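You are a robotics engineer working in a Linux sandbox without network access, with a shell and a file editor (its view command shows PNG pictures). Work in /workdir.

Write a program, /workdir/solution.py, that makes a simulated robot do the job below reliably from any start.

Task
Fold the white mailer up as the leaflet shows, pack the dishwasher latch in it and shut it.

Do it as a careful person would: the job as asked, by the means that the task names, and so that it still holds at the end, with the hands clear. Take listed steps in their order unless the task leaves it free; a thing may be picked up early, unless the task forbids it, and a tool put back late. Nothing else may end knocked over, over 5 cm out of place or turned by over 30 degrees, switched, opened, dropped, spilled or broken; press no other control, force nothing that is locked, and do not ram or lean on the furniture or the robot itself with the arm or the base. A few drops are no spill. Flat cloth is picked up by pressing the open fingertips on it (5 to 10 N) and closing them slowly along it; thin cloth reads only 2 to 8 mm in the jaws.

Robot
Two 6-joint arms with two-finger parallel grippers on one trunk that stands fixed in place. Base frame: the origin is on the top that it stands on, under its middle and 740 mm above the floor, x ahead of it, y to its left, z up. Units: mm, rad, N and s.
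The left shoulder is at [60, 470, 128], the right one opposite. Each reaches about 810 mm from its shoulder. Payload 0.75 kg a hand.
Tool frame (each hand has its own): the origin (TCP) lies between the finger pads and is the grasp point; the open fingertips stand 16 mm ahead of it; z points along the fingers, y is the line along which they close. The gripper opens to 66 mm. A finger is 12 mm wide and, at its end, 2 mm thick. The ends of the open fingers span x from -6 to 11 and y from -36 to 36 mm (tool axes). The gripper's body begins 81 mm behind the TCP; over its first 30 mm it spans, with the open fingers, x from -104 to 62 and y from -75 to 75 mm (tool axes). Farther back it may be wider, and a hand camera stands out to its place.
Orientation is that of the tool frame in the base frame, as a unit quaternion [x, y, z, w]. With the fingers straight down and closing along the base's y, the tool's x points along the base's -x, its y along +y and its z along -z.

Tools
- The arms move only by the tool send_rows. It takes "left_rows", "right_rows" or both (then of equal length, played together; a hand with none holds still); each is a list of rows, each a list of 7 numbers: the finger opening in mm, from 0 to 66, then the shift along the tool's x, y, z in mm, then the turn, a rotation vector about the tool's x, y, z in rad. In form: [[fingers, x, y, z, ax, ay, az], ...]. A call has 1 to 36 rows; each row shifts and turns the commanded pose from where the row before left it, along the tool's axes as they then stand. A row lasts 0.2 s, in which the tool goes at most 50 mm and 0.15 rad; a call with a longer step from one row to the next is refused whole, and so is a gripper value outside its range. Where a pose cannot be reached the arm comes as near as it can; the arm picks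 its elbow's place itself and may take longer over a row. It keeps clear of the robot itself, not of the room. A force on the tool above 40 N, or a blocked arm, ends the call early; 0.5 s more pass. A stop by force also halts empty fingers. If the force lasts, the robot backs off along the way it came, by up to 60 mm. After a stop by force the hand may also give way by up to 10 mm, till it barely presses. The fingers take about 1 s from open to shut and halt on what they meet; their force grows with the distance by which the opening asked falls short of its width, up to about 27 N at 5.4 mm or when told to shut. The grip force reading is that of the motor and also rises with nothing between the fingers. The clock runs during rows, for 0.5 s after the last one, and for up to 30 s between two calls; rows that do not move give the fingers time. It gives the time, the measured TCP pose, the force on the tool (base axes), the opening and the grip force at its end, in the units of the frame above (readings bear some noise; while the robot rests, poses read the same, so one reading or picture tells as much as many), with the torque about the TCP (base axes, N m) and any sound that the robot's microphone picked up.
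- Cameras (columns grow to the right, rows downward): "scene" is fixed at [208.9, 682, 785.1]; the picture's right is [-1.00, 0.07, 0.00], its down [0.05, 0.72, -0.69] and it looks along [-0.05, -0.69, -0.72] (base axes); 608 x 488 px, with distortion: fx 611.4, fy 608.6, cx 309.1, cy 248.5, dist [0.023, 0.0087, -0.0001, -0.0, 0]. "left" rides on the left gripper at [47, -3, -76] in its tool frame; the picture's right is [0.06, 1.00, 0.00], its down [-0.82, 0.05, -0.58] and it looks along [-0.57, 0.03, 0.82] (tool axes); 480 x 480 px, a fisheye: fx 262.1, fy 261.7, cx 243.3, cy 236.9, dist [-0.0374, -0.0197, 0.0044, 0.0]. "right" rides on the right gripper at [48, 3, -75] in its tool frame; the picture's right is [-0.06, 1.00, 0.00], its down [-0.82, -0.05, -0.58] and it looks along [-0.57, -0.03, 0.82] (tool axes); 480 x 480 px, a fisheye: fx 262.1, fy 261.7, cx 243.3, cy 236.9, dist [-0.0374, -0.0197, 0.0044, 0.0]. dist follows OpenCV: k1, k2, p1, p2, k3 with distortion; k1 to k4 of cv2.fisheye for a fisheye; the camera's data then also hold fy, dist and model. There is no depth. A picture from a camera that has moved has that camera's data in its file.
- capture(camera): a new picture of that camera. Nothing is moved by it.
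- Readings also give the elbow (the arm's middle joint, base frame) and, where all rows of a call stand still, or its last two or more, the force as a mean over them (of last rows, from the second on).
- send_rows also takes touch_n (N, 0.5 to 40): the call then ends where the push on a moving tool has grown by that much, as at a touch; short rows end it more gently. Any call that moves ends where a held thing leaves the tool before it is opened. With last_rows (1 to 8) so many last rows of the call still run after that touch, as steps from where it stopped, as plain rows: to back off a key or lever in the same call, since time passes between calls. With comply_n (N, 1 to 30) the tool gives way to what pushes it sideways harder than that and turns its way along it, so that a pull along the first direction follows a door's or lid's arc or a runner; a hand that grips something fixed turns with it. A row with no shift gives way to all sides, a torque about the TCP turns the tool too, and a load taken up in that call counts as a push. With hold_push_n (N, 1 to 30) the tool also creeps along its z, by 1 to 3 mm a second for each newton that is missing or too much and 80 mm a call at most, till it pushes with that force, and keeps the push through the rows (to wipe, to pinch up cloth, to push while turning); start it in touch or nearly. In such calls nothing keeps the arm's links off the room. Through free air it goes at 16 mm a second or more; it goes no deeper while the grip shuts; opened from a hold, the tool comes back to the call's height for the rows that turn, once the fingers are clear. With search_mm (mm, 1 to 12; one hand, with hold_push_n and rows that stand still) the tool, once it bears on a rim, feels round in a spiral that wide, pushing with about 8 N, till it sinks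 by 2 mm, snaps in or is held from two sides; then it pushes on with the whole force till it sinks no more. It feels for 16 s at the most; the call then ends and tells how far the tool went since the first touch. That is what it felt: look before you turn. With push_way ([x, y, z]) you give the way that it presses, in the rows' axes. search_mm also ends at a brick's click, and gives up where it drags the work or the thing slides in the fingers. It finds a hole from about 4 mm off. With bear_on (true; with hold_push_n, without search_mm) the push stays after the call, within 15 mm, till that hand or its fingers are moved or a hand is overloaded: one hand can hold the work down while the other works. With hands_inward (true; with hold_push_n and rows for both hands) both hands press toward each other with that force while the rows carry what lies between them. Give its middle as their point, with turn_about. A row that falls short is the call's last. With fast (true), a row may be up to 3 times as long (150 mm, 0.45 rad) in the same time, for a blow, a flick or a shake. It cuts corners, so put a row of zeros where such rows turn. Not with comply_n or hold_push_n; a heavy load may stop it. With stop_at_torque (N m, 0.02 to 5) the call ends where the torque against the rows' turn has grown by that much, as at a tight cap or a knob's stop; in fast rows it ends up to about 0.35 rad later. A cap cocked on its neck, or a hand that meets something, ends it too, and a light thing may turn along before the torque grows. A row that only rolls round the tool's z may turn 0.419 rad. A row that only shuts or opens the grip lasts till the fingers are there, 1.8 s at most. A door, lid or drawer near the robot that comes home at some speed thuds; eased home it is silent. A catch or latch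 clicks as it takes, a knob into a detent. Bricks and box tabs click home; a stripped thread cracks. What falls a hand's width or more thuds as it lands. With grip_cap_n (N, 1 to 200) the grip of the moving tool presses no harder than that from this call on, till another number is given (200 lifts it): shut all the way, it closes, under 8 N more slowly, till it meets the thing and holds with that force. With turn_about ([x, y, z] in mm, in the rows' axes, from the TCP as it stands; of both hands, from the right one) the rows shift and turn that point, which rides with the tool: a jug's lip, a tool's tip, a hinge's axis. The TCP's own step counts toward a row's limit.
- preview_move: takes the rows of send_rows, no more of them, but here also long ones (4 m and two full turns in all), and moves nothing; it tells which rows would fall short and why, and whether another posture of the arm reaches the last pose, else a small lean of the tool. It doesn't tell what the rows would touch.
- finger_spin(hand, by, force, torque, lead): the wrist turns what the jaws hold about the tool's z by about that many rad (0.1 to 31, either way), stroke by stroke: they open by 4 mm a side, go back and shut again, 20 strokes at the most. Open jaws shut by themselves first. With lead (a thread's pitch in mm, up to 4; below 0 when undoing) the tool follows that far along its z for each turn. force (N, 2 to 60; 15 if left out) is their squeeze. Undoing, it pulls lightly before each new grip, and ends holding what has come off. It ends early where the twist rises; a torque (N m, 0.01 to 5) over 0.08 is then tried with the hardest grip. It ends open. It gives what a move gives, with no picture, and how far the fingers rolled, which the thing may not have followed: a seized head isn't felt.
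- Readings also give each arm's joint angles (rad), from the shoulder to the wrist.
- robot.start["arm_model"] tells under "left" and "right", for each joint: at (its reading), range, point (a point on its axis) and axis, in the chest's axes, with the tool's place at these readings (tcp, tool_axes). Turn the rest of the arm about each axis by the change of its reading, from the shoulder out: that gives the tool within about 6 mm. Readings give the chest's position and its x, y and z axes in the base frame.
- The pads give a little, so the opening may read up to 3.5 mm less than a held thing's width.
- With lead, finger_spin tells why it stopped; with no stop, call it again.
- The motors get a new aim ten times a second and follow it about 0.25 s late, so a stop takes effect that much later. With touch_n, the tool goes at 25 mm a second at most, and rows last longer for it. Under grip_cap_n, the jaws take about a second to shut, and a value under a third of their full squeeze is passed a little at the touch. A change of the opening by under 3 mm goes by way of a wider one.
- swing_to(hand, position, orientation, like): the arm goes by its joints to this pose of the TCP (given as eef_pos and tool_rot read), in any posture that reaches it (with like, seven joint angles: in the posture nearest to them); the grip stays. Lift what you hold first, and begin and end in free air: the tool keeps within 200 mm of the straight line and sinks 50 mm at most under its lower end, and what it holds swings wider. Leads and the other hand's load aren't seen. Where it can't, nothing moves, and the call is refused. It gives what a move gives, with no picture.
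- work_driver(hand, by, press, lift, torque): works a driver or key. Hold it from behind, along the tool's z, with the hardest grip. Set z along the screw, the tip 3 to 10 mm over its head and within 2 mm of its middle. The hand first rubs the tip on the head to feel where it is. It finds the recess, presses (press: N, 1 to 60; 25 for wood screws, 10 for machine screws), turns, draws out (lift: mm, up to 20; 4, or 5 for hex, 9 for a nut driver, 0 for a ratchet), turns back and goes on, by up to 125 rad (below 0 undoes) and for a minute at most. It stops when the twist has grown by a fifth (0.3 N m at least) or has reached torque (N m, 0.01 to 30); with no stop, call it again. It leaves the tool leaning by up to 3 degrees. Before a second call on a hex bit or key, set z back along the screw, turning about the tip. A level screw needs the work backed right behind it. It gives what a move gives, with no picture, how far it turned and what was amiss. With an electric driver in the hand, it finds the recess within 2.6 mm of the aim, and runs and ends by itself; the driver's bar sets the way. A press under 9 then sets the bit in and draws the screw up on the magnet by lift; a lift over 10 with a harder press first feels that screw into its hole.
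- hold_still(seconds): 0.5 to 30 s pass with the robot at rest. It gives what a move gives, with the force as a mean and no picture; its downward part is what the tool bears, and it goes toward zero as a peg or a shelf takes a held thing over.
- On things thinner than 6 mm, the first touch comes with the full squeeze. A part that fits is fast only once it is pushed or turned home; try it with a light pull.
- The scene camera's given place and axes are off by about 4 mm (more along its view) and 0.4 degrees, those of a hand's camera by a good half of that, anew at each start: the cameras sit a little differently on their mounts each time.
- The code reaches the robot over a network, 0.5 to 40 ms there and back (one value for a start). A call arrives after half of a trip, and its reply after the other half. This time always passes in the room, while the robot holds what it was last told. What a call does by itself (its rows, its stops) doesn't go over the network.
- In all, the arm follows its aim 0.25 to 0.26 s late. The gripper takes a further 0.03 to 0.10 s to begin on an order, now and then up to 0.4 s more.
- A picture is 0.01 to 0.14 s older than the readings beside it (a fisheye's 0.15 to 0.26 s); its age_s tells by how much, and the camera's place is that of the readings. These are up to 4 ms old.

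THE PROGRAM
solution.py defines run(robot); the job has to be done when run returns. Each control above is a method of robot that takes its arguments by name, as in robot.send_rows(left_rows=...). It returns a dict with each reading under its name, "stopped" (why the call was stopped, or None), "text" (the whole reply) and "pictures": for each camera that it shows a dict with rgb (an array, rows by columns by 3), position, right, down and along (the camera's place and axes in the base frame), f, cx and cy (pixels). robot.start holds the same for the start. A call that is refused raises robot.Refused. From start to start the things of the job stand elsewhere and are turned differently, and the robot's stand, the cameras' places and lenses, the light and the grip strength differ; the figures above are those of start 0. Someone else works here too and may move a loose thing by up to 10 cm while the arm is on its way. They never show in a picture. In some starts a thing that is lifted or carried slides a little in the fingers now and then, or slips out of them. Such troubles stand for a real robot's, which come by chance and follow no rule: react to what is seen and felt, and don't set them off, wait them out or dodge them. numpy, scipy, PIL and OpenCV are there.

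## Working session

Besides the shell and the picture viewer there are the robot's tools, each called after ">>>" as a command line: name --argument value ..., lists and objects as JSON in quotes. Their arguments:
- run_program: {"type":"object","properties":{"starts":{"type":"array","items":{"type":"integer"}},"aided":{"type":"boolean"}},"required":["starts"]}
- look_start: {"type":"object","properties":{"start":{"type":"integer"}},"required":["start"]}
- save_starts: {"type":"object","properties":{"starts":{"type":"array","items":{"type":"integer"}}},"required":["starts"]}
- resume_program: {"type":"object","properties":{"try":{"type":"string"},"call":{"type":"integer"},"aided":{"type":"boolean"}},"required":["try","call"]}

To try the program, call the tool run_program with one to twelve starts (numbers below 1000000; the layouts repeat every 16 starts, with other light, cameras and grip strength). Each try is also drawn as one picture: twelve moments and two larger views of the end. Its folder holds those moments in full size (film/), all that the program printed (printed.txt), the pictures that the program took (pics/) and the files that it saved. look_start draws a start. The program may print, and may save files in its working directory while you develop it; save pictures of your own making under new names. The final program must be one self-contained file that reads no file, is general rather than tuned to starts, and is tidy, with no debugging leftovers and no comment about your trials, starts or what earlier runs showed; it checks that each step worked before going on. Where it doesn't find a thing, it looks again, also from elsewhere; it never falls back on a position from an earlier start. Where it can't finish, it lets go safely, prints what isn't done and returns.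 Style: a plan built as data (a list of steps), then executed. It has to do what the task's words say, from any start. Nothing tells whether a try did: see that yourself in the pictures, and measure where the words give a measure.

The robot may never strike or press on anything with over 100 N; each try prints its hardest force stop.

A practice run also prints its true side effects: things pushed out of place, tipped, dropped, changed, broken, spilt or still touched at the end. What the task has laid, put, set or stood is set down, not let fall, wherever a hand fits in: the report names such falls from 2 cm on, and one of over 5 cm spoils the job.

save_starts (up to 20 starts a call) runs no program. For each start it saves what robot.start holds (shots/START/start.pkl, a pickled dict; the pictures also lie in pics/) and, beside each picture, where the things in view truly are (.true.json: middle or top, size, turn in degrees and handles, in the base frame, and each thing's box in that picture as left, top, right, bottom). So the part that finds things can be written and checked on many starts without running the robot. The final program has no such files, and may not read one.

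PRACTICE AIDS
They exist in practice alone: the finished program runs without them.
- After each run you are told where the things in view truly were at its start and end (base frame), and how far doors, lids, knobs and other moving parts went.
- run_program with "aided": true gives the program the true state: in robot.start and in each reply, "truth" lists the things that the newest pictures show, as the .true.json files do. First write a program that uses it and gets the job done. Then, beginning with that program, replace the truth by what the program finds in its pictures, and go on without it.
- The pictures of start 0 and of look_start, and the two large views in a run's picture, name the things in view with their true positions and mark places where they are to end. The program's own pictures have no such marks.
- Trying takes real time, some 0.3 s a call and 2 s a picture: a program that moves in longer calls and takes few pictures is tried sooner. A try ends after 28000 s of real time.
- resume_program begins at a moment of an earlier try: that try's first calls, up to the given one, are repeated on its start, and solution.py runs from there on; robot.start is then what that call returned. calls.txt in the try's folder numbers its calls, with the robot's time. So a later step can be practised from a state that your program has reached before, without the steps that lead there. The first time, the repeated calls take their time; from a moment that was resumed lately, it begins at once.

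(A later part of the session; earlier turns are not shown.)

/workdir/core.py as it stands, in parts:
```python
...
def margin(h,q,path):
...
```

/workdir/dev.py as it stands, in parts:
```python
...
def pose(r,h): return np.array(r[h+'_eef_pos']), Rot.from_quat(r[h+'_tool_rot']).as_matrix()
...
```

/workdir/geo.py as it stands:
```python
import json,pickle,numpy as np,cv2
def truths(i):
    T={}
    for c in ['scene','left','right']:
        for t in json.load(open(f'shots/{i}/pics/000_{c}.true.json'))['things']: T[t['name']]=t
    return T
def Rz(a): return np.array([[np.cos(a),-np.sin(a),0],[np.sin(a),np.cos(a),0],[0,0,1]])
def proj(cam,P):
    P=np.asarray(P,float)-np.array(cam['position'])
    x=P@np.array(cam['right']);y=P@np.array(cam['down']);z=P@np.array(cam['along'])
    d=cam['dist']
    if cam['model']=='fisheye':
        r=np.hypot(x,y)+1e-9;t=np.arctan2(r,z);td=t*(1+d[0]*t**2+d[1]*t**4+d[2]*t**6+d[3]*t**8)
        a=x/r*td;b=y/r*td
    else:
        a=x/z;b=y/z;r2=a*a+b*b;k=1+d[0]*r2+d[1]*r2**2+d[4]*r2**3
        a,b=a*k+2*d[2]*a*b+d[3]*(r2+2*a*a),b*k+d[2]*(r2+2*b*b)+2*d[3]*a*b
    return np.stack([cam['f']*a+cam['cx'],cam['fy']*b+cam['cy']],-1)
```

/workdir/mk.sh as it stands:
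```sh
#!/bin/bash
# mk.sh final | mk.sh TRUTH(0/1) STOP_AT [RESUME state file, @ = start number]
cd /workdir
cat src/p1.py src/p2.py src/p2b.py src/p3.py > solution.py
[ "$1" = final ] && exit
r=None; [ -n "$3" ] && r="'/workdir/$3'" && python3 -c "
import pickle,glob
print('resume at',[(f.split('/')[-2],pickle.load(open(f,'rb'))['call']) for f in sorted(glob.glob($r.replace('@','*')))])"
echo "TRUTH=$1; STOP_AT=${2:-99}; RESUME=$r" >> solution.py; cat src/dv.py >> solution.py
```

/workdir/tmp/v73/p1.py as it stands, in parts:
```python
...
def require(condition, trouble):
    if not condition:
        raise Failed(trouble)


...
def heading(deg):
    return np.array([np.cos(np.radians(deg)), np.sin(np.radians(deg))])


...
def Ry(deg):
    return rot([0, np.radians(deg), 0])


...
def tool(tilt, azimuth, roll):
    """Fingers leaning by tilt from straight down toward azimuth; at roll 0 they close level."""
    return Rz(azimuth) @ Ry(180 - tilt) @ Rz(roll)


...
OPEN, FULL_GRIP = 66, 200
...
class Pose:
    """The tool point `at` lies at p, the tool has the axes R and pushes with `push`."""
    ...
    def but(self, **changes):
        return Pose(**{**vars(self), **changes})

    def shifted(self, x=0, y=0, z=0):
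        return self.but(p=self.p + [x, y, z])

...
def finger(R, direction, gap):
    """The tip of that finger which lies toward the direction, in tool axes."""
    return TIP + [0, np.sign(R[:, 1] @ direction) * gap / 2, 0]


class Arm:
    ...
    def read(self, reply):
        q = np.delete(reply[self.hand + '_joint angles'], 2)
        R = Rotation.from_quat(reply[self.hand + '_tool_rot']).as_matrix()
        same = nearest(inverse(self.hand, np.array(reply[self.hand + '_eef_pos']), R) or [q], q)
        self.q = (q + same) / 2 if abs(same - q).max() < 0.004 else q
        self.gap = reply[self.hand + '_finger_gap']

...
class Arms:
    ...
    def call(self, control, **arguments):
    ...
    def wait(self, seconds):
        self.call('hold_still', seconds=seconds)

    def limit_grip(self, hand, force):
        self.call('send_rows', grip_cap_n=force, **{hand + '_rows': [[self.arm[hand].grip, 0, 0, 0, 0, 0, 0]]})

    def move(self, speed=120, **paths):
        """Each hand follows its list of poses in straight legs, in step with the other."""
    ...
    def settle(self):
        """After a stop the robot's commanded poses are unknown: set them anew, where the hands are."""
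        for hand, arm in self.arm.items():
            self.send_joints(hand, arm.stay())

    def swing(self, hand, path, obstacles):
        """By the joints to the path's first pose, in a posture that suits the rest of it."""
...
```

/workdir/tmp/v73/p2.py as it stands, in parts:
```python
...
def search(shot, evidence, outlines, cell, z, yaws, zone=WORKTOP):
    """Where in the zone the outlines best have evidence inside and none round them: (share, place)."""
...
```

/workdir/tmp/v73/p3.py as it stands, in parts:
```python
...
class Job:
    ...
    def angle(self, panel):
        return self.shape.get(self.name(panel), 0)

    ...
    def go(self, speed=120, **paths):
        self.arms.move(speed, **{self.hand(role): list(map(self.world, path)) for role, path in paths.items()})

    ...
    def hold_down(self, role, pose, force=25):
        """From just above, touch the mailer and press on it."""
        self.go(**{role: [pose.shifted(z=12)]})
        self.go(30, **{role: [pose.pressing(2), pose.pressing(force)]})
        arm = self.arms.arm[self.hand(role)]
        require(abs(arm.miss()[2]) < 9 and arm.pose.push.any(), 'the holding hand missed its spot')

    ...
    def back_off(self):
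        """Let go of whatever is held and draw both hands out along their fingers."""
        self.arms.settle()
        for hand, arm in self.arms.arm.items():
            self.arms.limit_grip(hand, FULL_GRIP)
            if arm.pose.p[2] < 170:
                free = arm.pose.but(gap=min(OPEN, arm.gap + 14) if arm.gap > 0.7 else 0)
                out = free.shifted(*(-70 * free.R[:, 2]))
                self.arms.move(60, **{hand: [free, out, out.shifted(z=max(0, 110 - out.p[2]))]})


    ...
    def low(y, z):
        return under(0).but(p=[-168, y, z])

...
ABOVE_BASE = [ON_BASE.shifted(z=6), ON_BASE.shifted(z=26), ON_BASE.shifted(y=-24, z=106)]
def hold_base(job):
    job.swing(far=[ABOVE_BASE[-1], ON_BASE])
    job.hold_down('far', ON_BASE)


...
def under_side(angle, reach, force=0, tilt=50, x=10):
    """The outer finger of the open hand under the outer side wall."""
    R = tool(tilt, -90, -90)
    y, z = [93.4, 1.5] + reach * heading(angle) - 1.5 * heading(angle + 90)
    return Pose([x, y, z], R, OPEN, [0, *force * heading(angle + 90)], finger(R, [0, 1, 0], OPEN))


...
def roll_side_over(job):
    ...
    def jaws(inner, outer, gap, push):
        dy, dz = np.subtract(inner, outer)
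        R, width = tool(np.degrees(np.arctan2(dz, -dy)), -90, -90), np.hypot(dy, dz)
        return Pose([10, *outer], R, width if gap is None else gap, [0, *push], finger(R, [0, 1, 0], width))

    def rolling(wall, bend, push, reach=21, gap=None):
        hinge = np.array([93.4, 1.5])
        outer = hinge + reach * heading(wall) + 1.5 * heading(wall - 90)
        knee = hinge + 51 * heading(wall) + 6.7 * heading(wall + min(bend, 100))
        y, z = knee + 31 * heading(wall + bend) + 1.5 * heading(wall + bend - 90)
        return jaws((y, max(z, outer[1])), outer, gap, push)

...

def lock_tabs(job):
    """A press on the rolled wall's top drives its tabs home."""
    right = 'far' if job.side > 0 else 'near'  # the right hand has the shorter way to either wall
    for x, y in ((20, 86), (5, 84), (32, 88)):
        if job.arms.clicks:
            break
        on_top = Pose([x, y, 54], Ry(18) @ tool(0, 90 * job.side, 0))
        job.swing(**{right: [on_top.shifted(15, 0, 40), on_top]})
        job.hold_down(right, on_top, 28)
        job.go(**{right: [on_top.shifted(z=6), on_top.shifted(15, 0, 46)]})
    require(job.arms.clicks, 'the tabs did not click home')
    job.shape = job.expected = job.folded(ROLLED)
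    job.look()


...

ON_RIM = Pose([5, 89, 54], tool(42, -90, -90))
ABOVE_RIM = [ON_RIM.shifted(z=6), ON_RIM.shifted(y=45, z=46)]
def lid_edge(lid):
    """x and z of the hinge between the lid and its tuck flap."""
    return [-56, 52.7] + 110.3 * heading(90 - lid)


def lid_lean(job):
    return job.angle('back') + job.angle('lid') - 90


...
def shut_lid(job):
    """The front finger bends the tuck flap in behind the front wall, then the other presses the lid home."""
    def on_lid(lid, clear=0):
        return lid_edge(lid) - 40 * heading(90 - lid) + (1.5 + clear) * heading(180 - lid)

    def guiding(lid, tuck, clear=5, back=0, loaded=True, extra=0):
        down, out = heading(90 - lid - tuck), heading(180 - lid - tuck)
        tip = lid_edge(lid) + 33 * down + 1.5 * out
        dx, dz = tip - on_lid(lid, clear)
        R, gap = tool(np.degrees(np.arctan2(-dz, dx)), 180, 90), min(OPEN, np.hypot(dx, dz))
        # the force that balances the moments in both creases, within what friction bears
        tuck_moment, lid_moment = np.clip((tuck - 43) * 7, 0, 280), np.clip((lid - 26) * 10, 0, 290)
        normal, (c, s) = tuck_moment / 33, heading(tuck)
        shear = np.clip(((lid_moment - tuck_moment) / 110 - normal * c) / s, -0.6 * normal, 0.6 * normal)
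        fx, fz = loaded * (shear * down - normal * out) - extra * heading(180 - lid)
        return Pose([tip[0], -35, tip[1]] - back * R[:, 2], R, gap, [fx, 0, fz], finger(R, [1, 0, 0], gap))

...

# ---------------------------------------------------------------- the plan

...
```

```bash
cd /workdir; sed -n '/FAILED 408/,$p' runs/073_start53/log.txt | cut -c1-120; cat runs/073_start53/printed.txt; sed -n '405,420p' runs/073_start53/calls.txt; awk '/^## 408 /{p=1} /^## 413/{p=0} p' runs/073_start53/texts.txt | grep -E "^##|right_eef|right_tool|right_joint|reach" | cut -c1-200; cat dry2.py
```

```text
   FAILED 408 the tabs did not click home (219 9 25) FE+90 I+93 T+86 O+89 F87 BE+90 FE-89 O-89 T-72 I-100 B88 BE-90 W-6
   RECOVER FAILED 412 the right hand cannot reach
   RECOVER FAILED 416 the right hand cannot reach
-- end after call 420 (219 9 25) FE+90 I+93 T+86 O+89 F87 BE+90 FE-89 O-89 T-72 I-100 B88 BE-90 W-6
Trying to lock the right wall: the tabs did not click home.
Trying to lock the right wall: the right hand cannot reach.
Trying to lock the right wall: the right hand cannot reach.
Not done: lock the right wall; fold the right wing in; turn the left side to the hands; fold the left wing in; pack the latch; crease the lid; shut the lid
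405 785.7 s send_rows
406 788.0 s send_rows
407 790.4 s send_rows
408 791.1 s swing_to
409 791.9 s swing_to
410 792.6 s send_rows
411 793.4 s send_rows
412 794.1 s swing_to
413 794.9 s swing_to
414 795.6 s send_rows
415 796.4 s send_rows
416 797.1 s swing_to
417 797.9 s swing_to
418 798.6 s send_rows
419 799.4 s send_rows
## 408 send_rows
right_eef_pos: [305.7, -49.4, 115.1]
right_tool_rot: [0.834, -0.525, -0.105, 0.136]
right_joint angles: [0.963, 0.714, 0.0, 0.899, 0.199, 1.81, -1.035]
## 409 swing_to
right_eef_pos: [305.7, -49.4, 115.3]
right_tool_rot: [0.834, -0.525, -0.105, 0.136]
right_joint angles: [0.963, 0.714, 0.0, 0.899, 0.199, 1.812, -1.035]
## 410 swing_to
right_eef_pos: [305.6, -48.9, 115.8]
right_tool_rot: [0.833, -0.525, -0.105, 0.136]
right_joint angles: [0.963, 0.714, 0.0, 0.897, 0.201, 1.812, -1.035]
## 411 send_rows
right_eef_pos: [305.6, -48.9, 115.8]
right_tool_rot: [0.833, -0.525, -0.105, 0.136]
right_joint angles: [0.963, 0.714, 0.0, 0.897, 0.201, 1.812, -1.035]
## 412 send_rows
right_eef_pos: [305.6, -48.9, 115.8]
right_tool_rot: [0.833, -0.525, -0.105, 0.136]
right_joint angles: [0.962, 0.714, 0.0, 0.897, 0.201, 1.812, -1.035]
"""dry2.py START [edge]: the plan against a kinematic fake robot"""
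import sys,pickle,os,numpy as np,coll,model
from geo import truths
exec(''.join(open(f'/workdir/src/{f}.py').read() for f in('p1','p2','p3')))
JOINT_GIVE=JOINT_GIVE*0
def _grid(p):
    a,b=p.min(0),p.max(0); g=np.stack(np.meshgrid(*[np.linspace(a[i]+.01,b[i]-.01,int((b[i]-a[i])/6)+2) for i in(0,1)]),-1).reshape(-1,2); g=g[model.inside(p,g)]; return np.c_[g,np.full(len(g),1.5)]
GRID={n:_grid(p.outline) for n,p in PANELS.items()}
LOW=[]
class Fake:
    class Refused(Exception): pass
    def __init__(s,i):
        s.start=pickle.load(open(f'/workdir/shots/{i}/start.pkl','rb')); s.r=dict(s.start,text='',heard='click'); s.n=0; s.tag=''
        s.q={h:np.delete(s.r[h+'_joint angles'],2) for h in SIDE}; s.cmd={h:forward(h,s.q[h]) for h in SIDE}; s.shape=None
    def set(s,h,near=None):
        sol=inverse(h,*s.cmd[h])
        if not sol: print(s.tag,'cmd out of reach',h,s.cmd[h][0]); return
        q=nearest(sol,s.q[h] if near is None else near); q=q+slack(h,q)[0]; s.q[h]=q; p,R=forward(h,q)
        s.r[h+'_eef_pos']=p.tolist(); s.r[h+'_tool_rot']=Rotation.from_matrix(R).as_quat().tolist(); s.r[h+'_joint angles']=np.insert(q,2,0).tolist()
    def check(s,out,hands,card):
        def note(k,v,lim):
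            if v[0]<lim: out[k]=min(out.get(k,(99,)),v)
        a={h:(*forward(h,s.q[h]),s.r[h+'_finger_gap']) for h in SIDE}; note('hands',coll.hands(*a['left'],*a['right']),10)
        for h in hands:
            p,R,g=a[h]; _,_,names,B=coll.cl(g); note(h[0]+' table',coll.table(p,R,g),5)
            pole=np.array([[-.27*z,0,z] for z in range(0,500,15)]); d=(coll.sdf((pole-p)@R,B).min(1)-np.where(pole[:,2]<110,55,30)); note(h[0]+' pole',(d.min(),'@%d'%pole[d.argmin(),2]),15)
            if not card:
                note(h[0]+' sing',(abs(np.degrees(s.q[h][4])),''),10); note(h[0]+' limit',(np.degrees(leeway(s.q[h])),str(np.minimum(s.q[h]-LIMITS[:,0],LIMITS[:,1]-s.q[h]).argmin())),6)
                P=coll.cl(g)[0]@R.T+p; LOW.extend((s.tag,*x) for x in P[P[:,2]<28][::7]); continue
            F=panel_frames(job.place,s.shape or job.shape)
            for n,P in GRID.items():
                Q=(P@F[n][1].T+F[n][0]-p)@R; Q=Q[np.linalg.norm(Q-[0,0,-60],axis=1)<200]
                if len(Q): d=coll.sdf(Q,B).min(0)-1.5; note(h[0]+' '+n,(d.min(),names[d.argmin()]),15)
    def tell(s,kind,out):
        if out: print(f'  {s.tag} {kind} {s.n}:','; '.join(f'{k} {v[1]} {v[0]:.0f}' for k,v in out.items()))
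    def send_rows(s,**kw):
        s.n+=1; out={}; hands=[h for h in SIDE if h+'_rows' in kw]
        for i in range(len(kw[hands[0]+'_rows'])):
            for h in hands:
                r=kw[h+'_rows'][i]; assert np.linalg.norm(r[1:4])<=50 and np.linalg.norm(r[4:])<=.15,r
                p,R=s.cmd[h]; s.cmd[h]=(p+R@r[1:4],R@rot(r[4:])); s.set(h); s.r[h+'_finger_gap']=r[0]
            if i%2: s.check(out,hands,False); 'pack' in s.tag and s.check(out,hands,True)
        s.tell('rows',out); return dict(s.r)
    def swing_to(s,hand,position,orientation,like):
        s.n+=1; q0=s.q[hand]; s.cmd[hand]=(np.array(position),Rotation.from_quat(orientation).as_matrix()); s.set(hand,np.delete(like,2)); q1=s.q[hand]; out={}
        a,b=forward(hand,q0)[0],forward(hand,q1)[0]
        for f in np.linspace(0,1,14)[1:]:
            s.q[hand]=q0+f*(q1-q0); s.check(out,[hand],True); p=forward(hand,s.q[hand])[0]
            if min(a[2],b[2])-p[2]>45: out['sinks']=(min(a[2],b[2])-p[2],'')
            t=np.clip((p-a)@(b-a)/((b-a)@(b-a)+1e-9),0,1)
            if np.linalg.norm(a+t*(b-a)-p)>180: out['wide']=(np.linalg.norm(a+t*(b-a)-p),'')
        s.tell(f'SWING {hand[0]}',out); return dict(s.r)
    def hold_still(s,seconds): s.n+=1; return dict(s.r)
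i=int(sys.argv[1]); f=Fake(i); T=truths(i); job=Job(f); m,l=T['white mailer'],T['dishwasher latch']
job.place=Place(*m['centre'][:2],(m['yaw']+90)%360-180); job.latch=Place(*l['centre'][:2],(l['yaw']+135)%180-135); job.edge=float(sys.argv[2]); job.places=[job.place]; job.series=[[]]
require=lambda c,t:None if c or not('reach' in t or 'limit' in t or 'no view' in t) else (_ for _ in()).throw(Failed(t))
Job.shots=lambda job,*h:[None]; latch_on_table=lambda job,s,near=None:job.latch; latch_in_box=lambda job:job.latch is None; track=lambda shots,edge,place,e,b:(place,e)
N=[0]
def add_sightings(job,shots): N[0]+=1; return np.zeros(1)
def _fm(job): survey(job,0); calibration_series(job,CALIBRATION_VIEWS)
PLAN[0]=PLAN[0]._replace(action=_fm)
_look=Job.look
def _lk(job,*a):
    f.shape=job.expected; _look(job,*a); f.shape=None
Job.look=_lk
last=int(sys.argv[3]) if len(sys.argv)>3 else 99
for k,step in enumerate(PLAN[:last]):
    f.tag=f'{k} {step.action.__name__}'; N[0]=0
    try: perform(job,step)
    except Failed as e: print('FAIL',f.tag,e)
    if N[0]: print(' ',f.tag,N[0],'views')
print('dry done',f.n,'calls'); pickle.dump(LOW,open('/workdir/tmp/low.pkl','wb'))
```

```bash
cd /workdir; cat > t23.py <<'E'
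import re,glob,numpy as np
from scipy.spatial.transform import Rotation as Ro
for s,h,calls in((58,'left',range(260,269)),(53,'right',range(373,388)),(61,'right',range(374,384)),(62,'right',range(393,401)),(49,'right',[390,396]),(54,'right',[385,391]),(55,'right',[384,390])):
    T=open(f'runs/073_start{s}/texts.txt').read(); print('==',s)
    for c in calls:
        t=re.search(r'## %d (\w+)\n(.*?)(## |$)'%c,T,re.S); b=t[2]
        g=lambda k:eval(re.search(h+'_'+k+': (.*)',b)[1])
        R=Ro.from_quat(g('tool_rot')).as_matrix(); st=re.search('stopped.{0,12}',b)
        print(c,t[1][:5],'t',re.search('time_s: (.*)',b)[1],'z',g('eef_pos')[2],'tilt %.1f'%np.degrees(np.arccos(-R[2,2])),'gap',g('finger_gap'),'F',g('finger_force'),st[0] if st else '')
E
python3 t23.py
```

```text
== 58
260 send_ t 503.4 z 49.6 tilt 28.2 gap 43.2 F 3.3 
261 send_ t 506.4 z 47.5 tilt 27.9 gap 41.3 F 1.1 
262 send_ t 508.0 z 39.7 tilt 15.7 gap 21.1 F 3.3 stopped in row 4 (l
263 swing t 509.0 z 39.5 tilt 15.6 gap 19.7 F 1.7 stopped (left hand)
264 swing t 510.2 z 39.5 tilt 15.6 gap 18.2 F 3.8 
265 send_ t 511.4 z 39.5 tilt 15.5 gap 17.3 F 3.1 
266 send_ t 512.9 z 36.4 tilt 14.2 gap 17.4 F 2.0 
267 send_ t 514.7 z 22.0 tilt 3.0 gap 27.0 F 18.6 
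268 send_ t 515.8 z 21.8 tilt 3.1 gap 25.6 F 19.9 
== 53
373 send_ t 730.0 z 45.8 tilt 29.9 gap 39.2 F 1.3 
374 send_ t 732.9 z 44.9 tilt 29.4 gap 40.7 F 0.5 
375 send_ t 734.7 z 39.4 tilt 17.1 gap 21.4 F 1.7 stopped in row 4 (r
376 swing t 735.5 z 39.3 tilt 17.1 gap 19.7 F 4.5 
377 swing t 736.2 z 39.3 tilt 17.0 gap 19.7 F 4.1 
378 send_ t 737.0 z 39.4 tilt 17.0 gap 19.7 F 3.9 
379 send_ t 737.9 z 37.7 tilt 17.0 gap 19.7 F 4.0 
380 send_ t 739.2 z 34.4 tilt 2.1 gap 20.6 F 11.8 
381 send_ t 740.2 z 34.5 tilt 2.0 gap 18.2 F 24.9 
382 hold_ t 742.7 z 34.5 tilt 2.1 gap 18.1 F 24.4 
383 send_ t 743.5 z 34.5 tilt 2.1 gap 18.3 F 11.3 
384 send_ t 745.3 z 25.2 tilt 2.1 gap 21.3 F 11.4 
385 hold_ t 746.9 z 24.6 tilt 2.1 gap 21.1 F 10.7 
386 send_ t 748.0 z 24.8 tilt 1.9 gap 21.1 F 10.9 
387 send_ t 749.1 z 24.6 tilt 1.8 gap 16.2 F 0.1 stopped in row 1 (r
== 61
374 send_ t 728.1 z 45.5 tilt 28.5 gap 41.1 F 1.3 
375 send_ t 729.4 z 39.1 tilt 16.1 gap 19.4 F 2.1 
376 send_ t 731.2 z 34.8 tilt 1.1 gap 21.1 F 10.3 
377 send_ t 732.1 z 34.8 tilt 1.2 gap 20.1 F 24.2 
378 hold_ t 734.7 z 34.8 tilt 1.0 gap 20.1 F 24.2 
379 send_ t 735.9 z 35.0 tilt 0.9 gap 20.4 F 9.1 
380 send_ t 737.7 z 28.6 tilt 1.2 gap 22.8 F 9.1 
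381 hold_ t 739.2 z 28.0 tilt 1.2 gap 22.8 F 9.5 
382 send_ t 740.4 z 28.0 tilt 1.2 gap 22.8 F 9.2 
383 send_ t 741.2 z 28.0 tilt 0.9 gap 20.1 F 15.2 
== 62
393 send_ t 768.1 z 42.0 tilt 28.1 gap 41.2 F 1.3 
394 send_ t 769.8 z 38.9 tilt 15.7 gap 18.9 F 2.6 
395 send_ t 770.8 z 34.1 tilt 13.5 gap 21.1 F 9.2 stopped in row 3 (r
396 swing t 772.1 z 34.0 tilt 13.8 gap 21.1 F 12.8 
397 swing t 772.8 z 34.1 tilt 13.8 gap 21.1 F 12.4 
398 send_ t 773.7 z 34.1 tilt 13.8 gap 20.8 F 13.5 
399 send_ t 775.0 z 33.0 tilt 1.3 gap 21.7 F 15.5 
400 send_ t 776.5 z 33.3 tilt 1.1 gap 8.7 F 11.6 
== 49
390 send_ t 743.9 z 33.6 tilt 3.7 gap 19.3 F 19.7 
396 send_ t 753.2 z 23.1 tilt 2.9 gap 16.9 F 1.5 stopped in row 1 (r
== 54
385 send_ t 731.8 z 35.5 tilt 1.2 gap 18.7 F 26.7 
391 send_ t 741.2 z 23.6 tilt 1.6 gap 14.5 F 6.8 stopped in row 1 (r
== 55
384 send_ t 736.1 z 36.6 tilt 1.7 gap 18.7 F 26.7 
390 send_ t 744.8 z 25.1 tilt 1.2 gap 15.0 F 1.4 stopped in row 1 (r
```

```bash
cd /workdir
python3 - <<'E'
import re
p=open('src/p3.py').read()
def rep(a,b):
    global p
    assert p.count(a)==1,(p.count(a),a); p=p.replace(a,b)
rep('''        """From just above, touch the mailer and press on it."""
        self.go(**{role: [pose.shifted(z=12)]})
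        self.go(30, **{role: [pose.pressing(2), pose.pressing(force)]})
        arm = self.arms.arm[self.hand(role)]
        require(''','''        """From just above, touch the mailer and press on it; less hard if the arm would come too near the trunk."""
        arm = self.arms.arm[self.hand(role)]
        self.go(**{role: [pose.shifted(z=12)]})
        for share in (1, 0.75, 0.5):
            if not arm.pose.push.any():
                self.go(30, **{role: [pose.pressing(2), pose.pressing(force * share)]})
        require(''')
rep('''        """Let go of whatever is held and draw both hands out along their fingers."""
        self.arms.settle()
        for hand, arm in self.arms.arm.items():
            self.arms.limit_grip(hand, FULL_GRIP)
            if arm.pose.p[2] < 170:
                free = arm.pose.but(gap=min(OPEN, arm.gap + 14) if arm.gap > 0.7 else 0)
                out = free.shifted(*(-70 * free.R[:, 2]))
                self.arms.move(60, **{hand: [free, out, out.shifted(z=max(0, 110 - out.p[2]))]})
''','''        """Let go of whatever is held and draw both hands out along their fingers and up, as far as they reach."""
        self.arms.settle()
        for hand, arm in self.arms.arm.items():
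            self.arms.set_grip(hand, min(OPEN, arm.gap + 14) if arm.gap > 0.7 else 0)
            out = -35 * arm.pose.R[:, 2]
            for shift, ceiling in ((out, 170), (out, 170), ((0, 0, 35), 100), ((0, 0, 35), 100)):
                if arm.pose.p[2] < ceiling:
                    try:
                        self.arms.move(60, **{hand: [arm.pose.shifted(*shift)]})
                    except Failed:
                        self.arms.settle()
''')
a=p.index('    def rolling(wall, bend'); b=p.index('def lock_tabs')
p=p[:a]+'''    def rolling(wall, bend, outer_reach, inner_reach, gap, push):
        hinge = np.array([93.4, 1.5])
        outer = hinge + outer_reach * heading(wall) + 1.5 * heading(wall - 90)
        knee = hinge + 51 * heading(wall) + 6.7 * heading(wall + min(bend, 100))
        return jaws(knee + inner_reach * heading(wall + bend) + 1.5 * heading(wall + bend - 90), outer, gap, push)

    def pinch(y, z, gap, force=0):
        return jaws((y - max(gap, 10), z), (y, z), gap, (0, -force))

    def stroke(start, end):
        """Lightly gripped, the inner wall is stroked down toward its slots."""
        job.arms.set_grip(hand, 0, 9)
        job.go(20, near=[pinch(95, start, 0, 14), pinch(95, end, 0, 22)])
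        job.arms.wait(1)

    hand, outside = job.hand('near'), under_side(0, 0).but(p=[10, 155, 12])
    job.swing(near=[outside.shifted(y=45, z=90), outside, under_side(88, 42), pinch(96, 9, 27)])
    hold_base(job)
    job.go(near=[outside.shifted(y=45, z=63), outside])
    raised = under_side(88, 43, 6, 60)
    job.go(60, near=[under_side(14, 43), under_side(30, 42, 4), under_side(45, 42, 4), under_side(60, 42, 5),
                     under_side(75, 42, 6, 55), raised, raised.but(gap=46, at=finger(raised.R, [0, 1, 0], 46))])
    job.go(40, near=[rolling(87, 64, 36, 28, 46, (-6, -2)), rolling(86, 82, 30, 29, 46, (-4, -5)),
                     rolling(85, 98, 21, 30, 46, (-3, -7)), rolling(85, 120, 21, 31, None, (-3, -8))])
    job.go(far=ABOVE_BASE)
    # The fingertip stays on the inner wall's face till that is nearly upright: its end would jam on the pad.
    job.go(40, near=[jaws((69, 32), (96, 21), None, (-3, -6)), jaws((77, 26), (96, 21), None, (-3, -5))])
    stroke(19, 9)
    for z, seconds in ((9, 2), (6, 4), (6, 8)):
        job.go(40, near=[pinch(95, z, 0, 3)])
        job.arms.set_grip(hand, 0)
        job.arms.wait(seconds)
        closed = job.gap('near') < 12
        stroke(z, 3)
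        if closed:
            break
    job.go(40, near=[pinch(95, 4, 0, 10)])
    job.arms.set_grip(hand, 24)
    job.go(40, near=[pinch(101, 12, 24), pinch(101, 12, OPEN)], far=[ABOVE_BASE[-1].shifted(y=-50)])
    job.go(near=[pinch(101, 50, OPEN), jaws((48, 100), (108, 72), OPEN, (0, 0))])


'''+p[b:]
a=p.index('    def guiding(lid'); b=p.index('# ---------------------------------------------------------------- the plan')
p=p[:a]+'''    def guiding(lid, tuck, clear=5, back=0, extra=0):
        down, out = heading(90 - lid - tuck), heading(180 - lid - tuck)
        tip = lid_edge(lid) + 33 * down + 1.5 * out
        dx, dz = tip - on_lid(lid, clear)
        R, gap = tool(np.degrees(np.arctan2(-dz, dx)), 180, 90), min(OPEN, np.hypot(dx, dz))
        # the force that balances the moments in both creases, within what friction bears
        tuck_moment, lid_moment = np.clip((tuck - tuck_rest) * 7, 0, 280), np.clip((lid - lid_rest) * 10, 0, 290)
        normal, (c, s) = tuck_moment / 33, heading(tuck)
        shear = np.clip(((lid_moment - tuck_moment) / 110 - normal * c) / s, -0.6 * normal, 0.6 * normal)
        fx, fz = shear * down - normal * out - extra * heading(180 - lid)
        return Pose([tip[0], 5, tip[1]] - back * R[:, 2], R, gap, [fx, 0, fz], finger(R, [1, 0, 0], gap))

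    def pressing(lid, force, tilt=0, gap=62, clear=0):
        (x, z), R = on_lid(lid, clear), tool(tilt, 180, 90)
        return Pose([x, 5, z], R, gap, at=finger(R, [-1, 0, 0], gap)).pressing(force)

    lid_rest, tuck_rest = lid_lean(job), np.clip(job.angle('tuck'), 30, 50)
    path = [guiding(*np.maximum(angles, (lid_rest + 2, tuck_rest + 2)))
            for angles in ((32, 46), (44, 56), (50, 70), (53, 85), (55, 100), (57, 119), (65, 119), (73, 116))]
    path = [guiding(lid_rest, tuck_rest, 8, 45), guiding(lid_rest, tuck_rest, 8, 8), *path,
            guiding(75, 112, -1, extra=3), pressing(79, 6, 8, 50), pressing(83, 7)]
    if lid_rest > 70:  # the flap is in already
        path = [pressing(90, 0, clear=80), pressing(80, 0, clear=12)]
    job.swing(near=[ABOVE_RIM[-1], ON_RIM], far=path)
    job.hold_down('near', ON_RIM)
    job.go(60, far=path[1:2])
    job.go(40, far=path[2:] + [pressing(90, 14)])
    job.arms.wait(25)
    job.go(40, far=[pressing(90, 0, clear=7)])
    job.go(far=[pressing(90, 0, clear=80)], near=ABOVE_RIM)


'''+p[b:]
open('src/p3.py','w').write(p)
p=open('src/p1.py').read()
rep('''    def limit_grip(self, hand, force):
        self.call('send_rows', grip_cap_n=force, **{hand + '_rows': [[self.arm[hand].grip, 0, 0, 0, 0, 0, 0]]})
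''','''    def set_grip(self, hand, gap, force=FULL_GRIP):
        """Move the fingers alone; from now on they squeeze with this force at most."""
        arm = self.arm[hand]
        arm.grip, arm.pose = float(gap), arm.pose.but(gap=gap)
        self.call('send_rows', grip_cap_n=force, **{hand + '_rows': [[arm.grip, 0, 0, 0, 0, 0, 0]]})
''')
open('src/p1.py','w').write(p)
E
sed -i 's/^        s.n+=1; out={}; hands=\[h for h in SIDE if h+._rows. in kw\]/&/' dry2.py; python3 dry2.py 9 366 | grep -E "^ *(10|15|22) |FAIL|dry" | cut -c1-220
```

```text
  22 shut_lid rows 378: hands L.rail-R.block -22
  22 shut_lid rows 380: hands L.rail-R.block -13
  22 shut_lid rows 381: hands L.rail-R.block -8
dry done 387 calls
```

```bash
cd /workdir; cp src/p3.py tmp/p3_a.py; python3 - <<'E'
p=open('src/p3.py').read()
p=p.replace("tool(np.degrees(np.arctan2(-dz, dx)), 180, 90)","tool(np.degrees(np.arctan2(-dz, dx)), 180, -90)").replace("on_lid(lid, clear), tool(tilt, 180, 90)","on_lid(lid, clear), tool(tilt, 180, -90)")
open('src/p3.py','w').write(p)
E
python3 dry2.py 9 366 | grep -E "^ *(10|15|22) |FAIL|dry" | cut -c1-220; cp tmp/p3_a.py src/p3.py; cat coll.py | head -40
```

```text
FAIL 22 shut_lid the right hand cannot reach
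dry done 377 calls
"""offline clearance model of the two hands"""
import numpy as np, kin
def boxes(gap):
    B={'rail':((-35,-75,-105),(25,75,-72)),'block':((-112,-30,-140),(-35,30,-79)),'eye':((25,-20,-110),(66,20,-66)),'wrist':((-35,-35,-235),(35,35,-105))}
    for s in(1,-1):
        for k,d in enumerate(range(0,88,8)):
            w=min(6+d*.29,26); a=gap/2+d*.07; t=gap/2+2+min(d,70)*.42; y=sorted((s*a,s*t))
            B[f'finger{s}_{k}']=((2.5-w,y[0],16-d-8),(2.5+w,y[1],16-d))
    return list(B),np.array(list(B.values()),float)
def cloud(gap):
    names,B=boxes(gap); P=[];N=[]
    for n,(a,b) in zip(names,B):
        g=np.stack(np.meshgrid(*[np.linspace(a[i],b[i],max(2,int((b[i]-a[i])/10)+2)) for i in range(3)]),-1).reshape(-1,3)
        g=g[((g==a)|(g==b)).any(1)]; P.append(g); N+=[n]*len(g)
    return np.vstack(P),np.array(N)
_C={}
def cl(gap):
    k=int(gap/3+.5)*3
    if k not in _C: _C[k]=(*cloud(k),*boxes(k))
    return _C[k]
def sdf(P,B):
    c=B.mean(1); h=(B[:,1]-B[:,0])/2; d=abs(P[:,None]-c)-h
    return np.linalg.norm(np.maximum(d,0),axis=2)+np.minimum(d.max(2),0)
def hands(pl,Rl,gl,pr,Rr,gr):
    P,N,_,_=cl(gl); _,_,names,B=cl(gr)
    Q=(P@Rl.T+pl-pr)@Rr; k=np.linalg.norm(Q-[0,0,-90],axis=1)<220
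    if not k.any(): return 99,''
    d=sdf(Q[k],B); i,j=np.unravel_index(d.argmin(),d.shape); return d[i,j],f'L.{N[k][i]}-R.{names[j]}'
def table(p,R,g):
    P,N,_,_=cl(g); k=P[:,2]<-15; z=P[k]@R[2]+p[2]; return z.min(),N[k][z.argmin()]
```

```bash
cd /workdir; python3 - <<'E'
p=open('src/p3.py').read()
p=p.replace("tool(np.degrees(np.arctan2(-dz, dx)), 180, 90)","leaning(np.degrees(np.arctan2(-dz, dx)))").replace("on_lid(lid, clear), tool(tilt, 180, 90)","on_lid(lid, clear), leaning(tilt)")
p=p.replace('''    def on_lid(lid, clear=0):''','''    def leaning(tilt):
        return tool(tilt, 180, 90) @ Ry(-15)  # away from the hand on the rim

    def on_lid(lid, clear=0):''')
p=p.replace("ON_RIM = Pose([5, 89, 54], tool(42, -90, -90))","ON_RIM = Pose([5, 89, 54], tool(50, -90, -90))")
p=p.replace("Pose([tip[0], 5, tip[1]]","Pose([tip[0], 8, tip[1]]").replace("Pose([x, 5, z], R, gap, at","Pose([x, 8, z], R, gap, at")
open('src/p3.py','w').write(p)
E
for a in "9 366" "12 269" "7 318"; do python3 dry2.py $a | grep -E "^ *(10|15|21|22) |FAIL|dry" | cut -c1-220; done
```

```text
  22 shut_lid SWING r 374: r pole @315 7
dry done 386 calls
  22 shut_lid SWING r 371: r pole @315 7
dry done 383 calls
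  22 shut_lid SWING r 366: r pole @315 7
dry done 378 calls
```

```bash
cd /workdir; grep -n "leaning\|ON_RIM =" src/p3.py; ls runs | tail -2
```

```text
562:ON_RIM = Pose([5, 89, 54], tool(50, -90, -90))
595:    def leaning(tilt):
605:        R, gap = leaning(np.degrees(np.arctan2(-dz, dx))), min(OPEN, np.hypot(dx, dz))
614:        (x, z), R = on_lid(lid, clear), leaning(tilt)
073_start62
073_start63
```

```bash
cd /workdir; sed -e "s/s.tell(f'SWING {hand\[0\]}',out)/s.tell(f'SWING {hand[0]}',out); '22' in s.tag and print('   swing',hand,q0.round(2),q1.round(2),a.round(),b.round())/" dry2.py > tmp/dry3.py; cp tmp/dry3.py dry3.py; python3 dry3.py 9 366 | grep -E "^ *(22|swing) |FAIL|dry" | cut -c1-220
```

```text
   swing left [0.79 0.02 1.44 0.61 1.55 0.99] [ 0.72  0.19  2.01  1.08  0.99 -0.36] [249. 115. 300.] [264.  97. 104.]
   swing right [ 0.62 -0.13  1.63  0.63  1.62  0.85] [ 1.69  0.17  1.35 -0.78  1.59  0.52] [ 252. -188.  294.] [148. -42. 286.]
  22 shut_lid SWING r 374: r pole @315 7
   swing right [ 1.69  0.17  1.35 -0.78  1.59  0.52] [ 1.69  0.4   1.35 -0.78  1.59  0.52] [148. -42. 286.] [145. -17. 187.]
   swing left [ 0.72  0.17  2.01  1.07  0.99 -0.36] [0.79 0.02 1.44 0.61 1.55 0.99] [263.  97. 112.] [249. 115. 300.]
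   swing right [ 1.17  0.17  1.61 -0.01  1.08  0.04] [ 0.45 -0.05  1.45 -0.01  1.08  0.04] [239. -47. 158.] [ 477. -270.  324.]
   swing right [ 0.45 -0.05  1.45 -0.01  1.08  0.04] [ 0.63 -0.13  1.63  0.63  1.62  0.85] [ 477. -270.  324.] [ 247. -186.  295.]
dry done 386 calls
```

```bash
cd /workdir; sed -i 's/guiding(lid_rest, tuck_rest, 8, 45)/guiding(lid_rest, tuck_rest, 8, 70)/' src/p3.py; python3 dry3.py 9 366 | grep -E "^ *(22|swing) |FAIL|dry" | cut -c1-220 | head -5
```

```text
   swing left [0.79 0.02 1.44 0.61 1.55 0.99] [ 0.72  0.19  2.01  1.08  0.99 -0.36] [249. 115. 300.] [264.  97. 104.]
   swing right [ 0.62 -0.13  1.63  0.63  1.62  0.85] [ 0.45 -0.05  1.45 -0.77  1.66  0.5 ] [ 252. -188.  294.] [ 434. -444.  338.]
  22 shut_lid SWING r 374: r pole @345 -6
   swing right [ 0.45 -0.05  1.45 -0.77  1.66  0.5 ] [ 1.74  0.41  1.28 -0.77  1.66  0.5 ] [ 434. -444.  338.] [125. -14. 206.]
  22 shut_lid rows 377: r pole @330 12
```

```bash
cd /workdir; sed -i 's/guiding(lid_rest, tuck_rest, 8, 70)/guiding(lid_rest, tuck_rest, 8, 45)/; s/leaning(np.degrees(np.arctan2(-dz, dx)))/leaning(max(-12, np.degrees(np.arctan2(-dz, dx))))/' src/p3.py; python3 dry3.py 9 366 | grep -E "^ *(22|swing) |FAIL|dry" | cut -c1-220 | head -5;  python3 dry2.py 12 269 | cut -c1-200 | tail -12
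```

```text
   swing left [0.79 0.02 1.44 0.61 1.55 0.99] [ 0.72  0.19  2.01  1.08  0.99 -0.36] [249. 115. 300.] [264.  97. 104.]
   swing right [ 0.62 -0.13  1.63  0.63  1.62  0.85] [ 1.47  0.2   1.37 -0.28  1.39  0.32] [ 252. -188.  294.] [162. -23. 221.]
   swing left [ 0.72  0.17  2.01  1.07  0.99 -0.36] [0.79 0.02 1.44 0.61 1.55 0.99] [263.  97. 112.] [249. 115. 300.]
   swing right [ 1.17  0.17  1.61 -0.01  1.08  0.04] [ 0.45 -0.05  1.45 -0.01  1.08  0.04] [239. -47. 158.] [ 477. -270.  324.]
   swing right [ 0.45 -0.05  1.45 -0.01  1.08  0.04] [ 0.63 -0.13  1.63  0.63  1.62  0.85] [ 477. -270.  324.] [ 247. -186.  295.]
  0 _fm 18 views
  2 slide_to_edge rows 42: l pole @45 14
  3 refine_calibration 9 views
  4 fold_front rows 67: l pole @90 13
  4 fold_front rows 68: l pole @75 10
  4 fold_front rows 70: r table finger1_4 -5
  4 fold_front rows 74: l pole @90 15
  9 crease_side rows 159: r limit 5 4
  9 crease_side rows 160: r limit 5 3
  20 pack_latch rows 346: l lid rail 13
  20 pack_latch rows 347: l base finger1_0 2; l front finger1_7 2; l lid rail 10; l wing- block 14
dry done 382 calls
```

```bash
cd /workdir; ./mk.sh 0 99; mkdir -p tmp/v74; cp src/* tmp/v74/; python3 -c "import ast;ast.parse(open('solution.py').read())"; grep -n limit_grip solution.py
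```

```text
(no output)
```

>>> run_program --starts '[49,53,54,56,58,61,64,66,67,71,76,78]' --aided true

```text
start 49: the program ran to its end; ended at 1039 s after 529 calls; force stops 0; side effects: none; picture: runs/074_start49/film.png
truly, at the start (base frame, mm): white mailer middle [165.0, -120.0, 2.0], turned 101.0 degrees; dishwasher latch middle [149.0, 223.0, 12.0], turned -95.0 degrees; white mailer inside top [161.0, -121.0, 3.0], turned 101.0 degrees; white mailer right front ear middle [223.0, 8.0, 2.0], turned to -0.0 degrees (shut 90.0, open 0.0); white mailer left front ear middle [266.0, -217.0, 2.0], turned to -0.0 degrees (shut 90.0, open 0.0); white mailer front wall middle [246.0, -105.0, 2.0], turned to 0.0 degrees (shut 90.0, open 0.0); white mailer left outer wall middle [187.0, -237.0, 2.0], turned to -0.0 degrees (shut 90.0, open 0.0); white mailer right outer wall middle [143.0, -3.0, 2.0], turned to -0.0 degrees (shut 90.0, open 0.0); white mailer right wall top middle [138.0, 25.0, 2.0], turned to 0.0 degrees (shut 90.0, open 0.0); white mailer left wall top middle [193.0, -265.0, 2.0], turned to 0.0 degrees (shut 90.0, open 0.0); white mailer right inner wall middle [132.0, 53.0, 2.0], turned to 0.0 degrees (shut 90.0, open 0.0); white mailer left inner wall middle [198.0, -293.0, 2.0], turned to 0.0 degrees (shut 90.0, open 0.0); white mailer left back ear middle [107.0, -247.0, 2.0], turned to 0.0 degrees (shut 90.0, open 0.0); white mailer back wall middle [85.0, -135.0, 2.0], turned to -0.0 degrees (shut 90.0, open 0.0); white mailer right back ear middle [65.0, -22.0, 2.0], turned to 0.0 degrees (shut 90.0, open 0.0); white mailer left lid wing middle [23.0, -249.0, 2.0], turned to 0.0 degrees (shut 90.0, open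 0.0)
truly, at the end (base frame, mm): white mailer right wall top middle [243.0, 41.0, 53.0], turned to 85.9 degrees (shut 90.0, open 0.0); white mailer left wall top middle [167.0, -122.0, 53.0], turned to 82.6 degrees (shut 90.0, open 0.0); white mailer right lid wing middle [239.0, 33.0, 32.0], turned to 93.8 degrees (shut 90.0, open 0.0); white mailer right outer wall middle [244.0, 44.0, 27.0], turned to 89.4 degrees (shut 90.0, open 0.0); white mailer right inner wall middle [241.0, 38.0, 28.0], turned to 93.2 degrees (shut 90.0, open 0.0); white mailer left lid wing middle [171.0, -114.0, 32.0], turned to 93.8 degrees (shut 90.0, open 0.0); white mailer left inner wall middle [169.0, -119.0, 28.0], turned to 96.5 degrees (shut 90.0, open 0.0); white mailer left outer wall middle [166.0, -125.0, 27.0], turned to 89.5 degrees (shut 90.0, open 0.0); white mailer lid middle [205.0, -40.0, 50.0], turned to 90.9 degrees (shut 90.0, open 0.0); white mailer front wall middle [258.0, -65.0, 27.0], turned to 84.1 degrees (shut 90.0, open 0.0); white mailer tuck flap middle [254.0, -63.0, 26.0], turned to 88.4 degrees (shut 90.0, open 0.0); white mailer back wall middle [154.0, -17.0, 27.0], turned to 91.5 degrees (shut 90.0, open 0.0)
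truly, parts that move: white mailer right front ear turns from 90 (shut) to 0 (open) degrees: -0 at the start, -24.4 to 161.3 on the way, 89.4 at the end; white mailer left front ear turns from 90 (shut) to 0 (open) degrees: -0 at the start, -24.4 to 156.7 on the way, 89.4 at the end; white mailer front wall turns from 90 (shut) to 0 (open) degrees: 0 at the start, 0 to 144.9 on the way, 84.1 at the end; white mailer left outer wall turns from 90 (shut) to 0 (open) degrees: -0 at the start, -0 to 90.5 on the way, 89.5 at the end; white mailer right outer wall turns from 90 (shut) to 0 (open) degrees: -0 at the start, -0.1 to 91.4 on the way, 89.4 at the end; white mailer right wall top turns from 90 (shut) to 0 (open) degrees: 0 at the start, 0 to 102.2 on the way, 85.9 at the end; white mailer left wall top turns from 90 (shut) to 0 (open) degrees: 0 at the start, 0 to 98.7 on the way, 82.6 at the end; white mailer right inner wall turns from 90 (shut) to 0 (open) degrees: 0 at the start, 0 to 109 on the way, 93.2 at the end
The latch is packed and the mailer is shut.

start 53: the program ran to its end; ended at 1059 s after 522 calls; force stops 0; side effects: none; picture: runs/074_start53/film.png
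truly, at the start (base frame, mm): white mailer middle [137.0, -112.0, 2.0], turned 77.0 degrees; dishwasher latch middle [57.0, 242.0, 12.0], turned -146.0 degrees; white mailer inside top [133.0, -111.0, 3.0], turned 77.0 degrees; white mailer right front ear middle [242.0, -19.0, 2.0], turned to -0.0 degrees (shut 90.0, open 0.0); white mailer right inner wall middle [177.0, 60.0, 2.0], turned to 0.0 degrees (shut 90.0, open 0.0); white mailer right wall top middle [171.0, 32.0, 2.0], turned to 0.0 degrees (shut 90.0, open 0.0); white mailer right outer wall middle [164.0, 4.0, 2.0], turned to -0.0 degrees (shut 90.0, open 0.0); white mailer front wall middle [217.0, -130.0, 2.0], turned to 0.0 degrees (shut 90.0, open 0.0); white mailer right back ear middle [85.0, 18.0, 2.0], turned to 0.0 degrees (shut 90.0, open 0.0); white mailer left front ear middle [190.0, -242.0, 2.0], turned to -0.0 degrees (shut 90.0, open 0.0); white mailer left outer wall middle [110.0, -228.0, 2.0], turned to -0.0 degrees (shut 90.0, open 0.0); white mailer left wall top middle [104.0, -256.0, 2.0], turned to 0.0 degrees (shut 90.0, open 0.0); white mailer left inner wall middle [97.0, -283.0, 2.0], turned to 0.0 degrees (shut 90.0, open 0.0); white mailer back wall middle [57.0, -93.0, 2.0], turned to -0.0 degrees (shut 90.0, open 0.0); white mailer left back ear middle [33.0, -205.0, 2.0], turned to 0.0 degrees (shut 90.0, open 0.0); white mailer lid middle [-21.0, -75.0, 2.0], turned to -0.0 degrees (shut 90.0, open 0.0)
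truly, at the end (base frame, mm): white mailer right wall top middle [228.0, 45.0, 53.0], turned to 85.5 degrees (shut 90.0, open 0.0); white mailer left wall top middle [154.0, -120.0, 53.0], turned to 81.4 degrees (shut 90.0, open 0.0); white mailer right lid wing middle [225.0, 37.0, 32.0], turned to 89.3 degrees (shut 90.0, open 0.0); white mailer right outer wall middle [230.0, 48.0, 27.0], turned to 89.5 degrees (shut 90.0, open 0.0); white mailer right inner wall middle [227.0, 41.0, 28.0], turned to 93.6 degrees (shut 90.0, open 0.0); white mailer left lid wing middle [158.0, -110.0, 32.0], turned to 96.8 degrees (shut 90.0, open 0.0); white mailer left inner wall middle [155.0, -116.0, 29.0], turned to 97.7 degrees (shut 90.0, open 0.0); white mailer left outer wall middle [152.0, -123.0, 27.0], turned to 89.5 degrees (shut 90.0, open 0.0); white mailer lid middle [191.0, -37.0, 50.0], turned to 90.9 degrees (shut 90.0, open 0.0); white mailer front wall middle [244.0, -62.0, 27.0], turned to 85.2 degrees (shut 90.0, open 0.0); white mailer tuck flap middle [240.0, -60.0, 26.0], turned to 88.4 degrees (shut 90.0, open 0.0); white mailer back wall middle [140.0, -14.0, 27.0], turned to 91.5 degrees (shut 90.0, open 0.0)
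truly, parts that move: white mailer right front ear turns from 90 (shut) to 0 (open) degrees: -0 at the start, -26.9 to 157.6 on the way, 89.5 at the end; white mailer right inner wall turns from 90 (shut) to 0 (open) degrees: 0 at the start, 0 to 108.3 on the way, 93.6 at the end; white mailer right wall top turns from 90 (shut) to 0 (open) degrees: 0 at the start, 0 to 98.3 on the way, 85.5 at the end; white mailer right outer wall turns from 90 (shut) to 0 (open) degrees: -0 at the start, -0.1 to 90.5 on the way, 89.5 at the end; white mailer front wall turns from 90 (shut) to 0 (open) degrees: 0 at the start, 0 to 145.8 on the way, 85.2 at the end; white mailer right back ear turns from 90 (shut) to 0 (open) degrees: 0 at the start, -6.5 to 152.1 on the way, 89.5 at the end; white mailer left front ear turns from 90 (shut) to 0 (open) degrees: -0 at the start, -26.9 to 160.4 on the way, 89.5 at the end; white mailer left outer wall turns from 90 (shut) to 0 (open) degrees: -0 at the start, -0 to 90.5 on the way, 89.5 at the end
The latch is packed and the mailer is shut.

start 54: the program ran to its end; ended at 1052 s after 534 calls; force stops 0; side effects: none; picture: runs/074_start54/film.png
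truly, at the start (base frame, mm): white mailer middle [151.0, -111.0, 2.0], turned 111.0 degrees; dishwasher latch middle [170.0, 201.0, 12.0], turned -95.0 degrees; white mailer inside top [147.0, -113.0, 3.0], turned 111.0 degrees; white mailer left front ear middle [267.0, -190.0, 2.0], turned to -0.0 degrees (shut 90.0, open 0.0); white mailer left inner wall middle [213.0, -276.0, 2.0], turned to 0.0 degrees (shut 90.0, open 0.0); white mailer right front ear middle [186.0, 24.0, 2.0], turned to -0.0 degrees (shut 90.0, open 0.0); white mailer left wall top middle [203.0, -250.0, 2.0], turned to 0.0 degrees (shut 90.0, open 0.0); white mailer left outer wall middle [193.0, -223.0, 2.0], turned to -0.0 degrees (shut 90.0, open 0.0); white mailer front wall middle [228.0, -83.0, 2.0], turned to 0.0 degrees (shut 90.0, open 0.0); white mailer right outer wall middle [109.0, 0.0, 2.0], turned to -0.0 degrees (shut 90.0, open 0.0); white mailer right wall top middle [99.0, 27.0, 2.0], turned to 0.0 degrees (shut 90.0, open 0.0); white mailer left back ear middle [116.0, -247.0, 2.0], turned to 0.0 degrees (shut 90.0, open 0.0); white mailer right inner wall middle [89.0, 54.0, 2.0], turned to 0.0 degrees (shut 90.0, open 0.0); white mailer back wall middle [74.0, -140.0, 2.0], turned to -0.0 degrees (shut 90.0, open 0.0); white mailer right back ear middle [35.0, -32.0, 2.0], turned to 0.0 degrees (shut 90.0, open 0.0); white mailer left lid wing middle [33.0, -263.0, 2.0], turned to 0.0 degrees (shut 90.0, open 0.0)
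truly, at the end (base frame, mm): white mailer right wall top middle [229.0, 45.0, 53.0], turned to 86.7 degrees (shut 90.0, open 0.0); white mailer left wall top middle [152.0, -118.0, 53.0], turned to 82.1 degrees (shut 90.0, open 0.0); white mailer right lid wing middle [226.0, 37.0, 32.0], turned to 91.7 degrees (shut 90.0, open 0.0); white mailer right outer wall middle [231.0, 48.0, 27.0], turned to 89.4 degrees (shut 90.0, open 0.0); white mailer right inner wall middle [228.0, 42.0, 28.0], turned to 92.5 degrees (shut 90.0, open 0.0); white mailer left lid wing middle [157.0, -109.0, 32.0], turned to 95.4 degrees (shut 90.0, open 0.0); white mailer left inner wall middle [154.0, -114.0, 28.0], turned to 97.1 degrees (shut 90.0, open 0.0); white mailer lid middle [191.0, -36.0, 50.0], turned to 90.9 degrees (shut 90.0, open 0.0); white mailer left outer wall middle [151.0, -121.0, 27.0], turned to 89.5 degrees (shut 90.0, open 0.0); white mailer front wall middle [243.0, -61.0, 27.0], turned to 87.5 degrees (shut 90.0, open 0.0); white mailer tuck flap middle [240.0, -59.0, 26.0], turned to 88.5 degrees (shut 90.0, open 0.0); white mailer back wall middle [140.0, -12.0, 27.0], turned to 91.5 degrees (shut 90.0, open 0.0)
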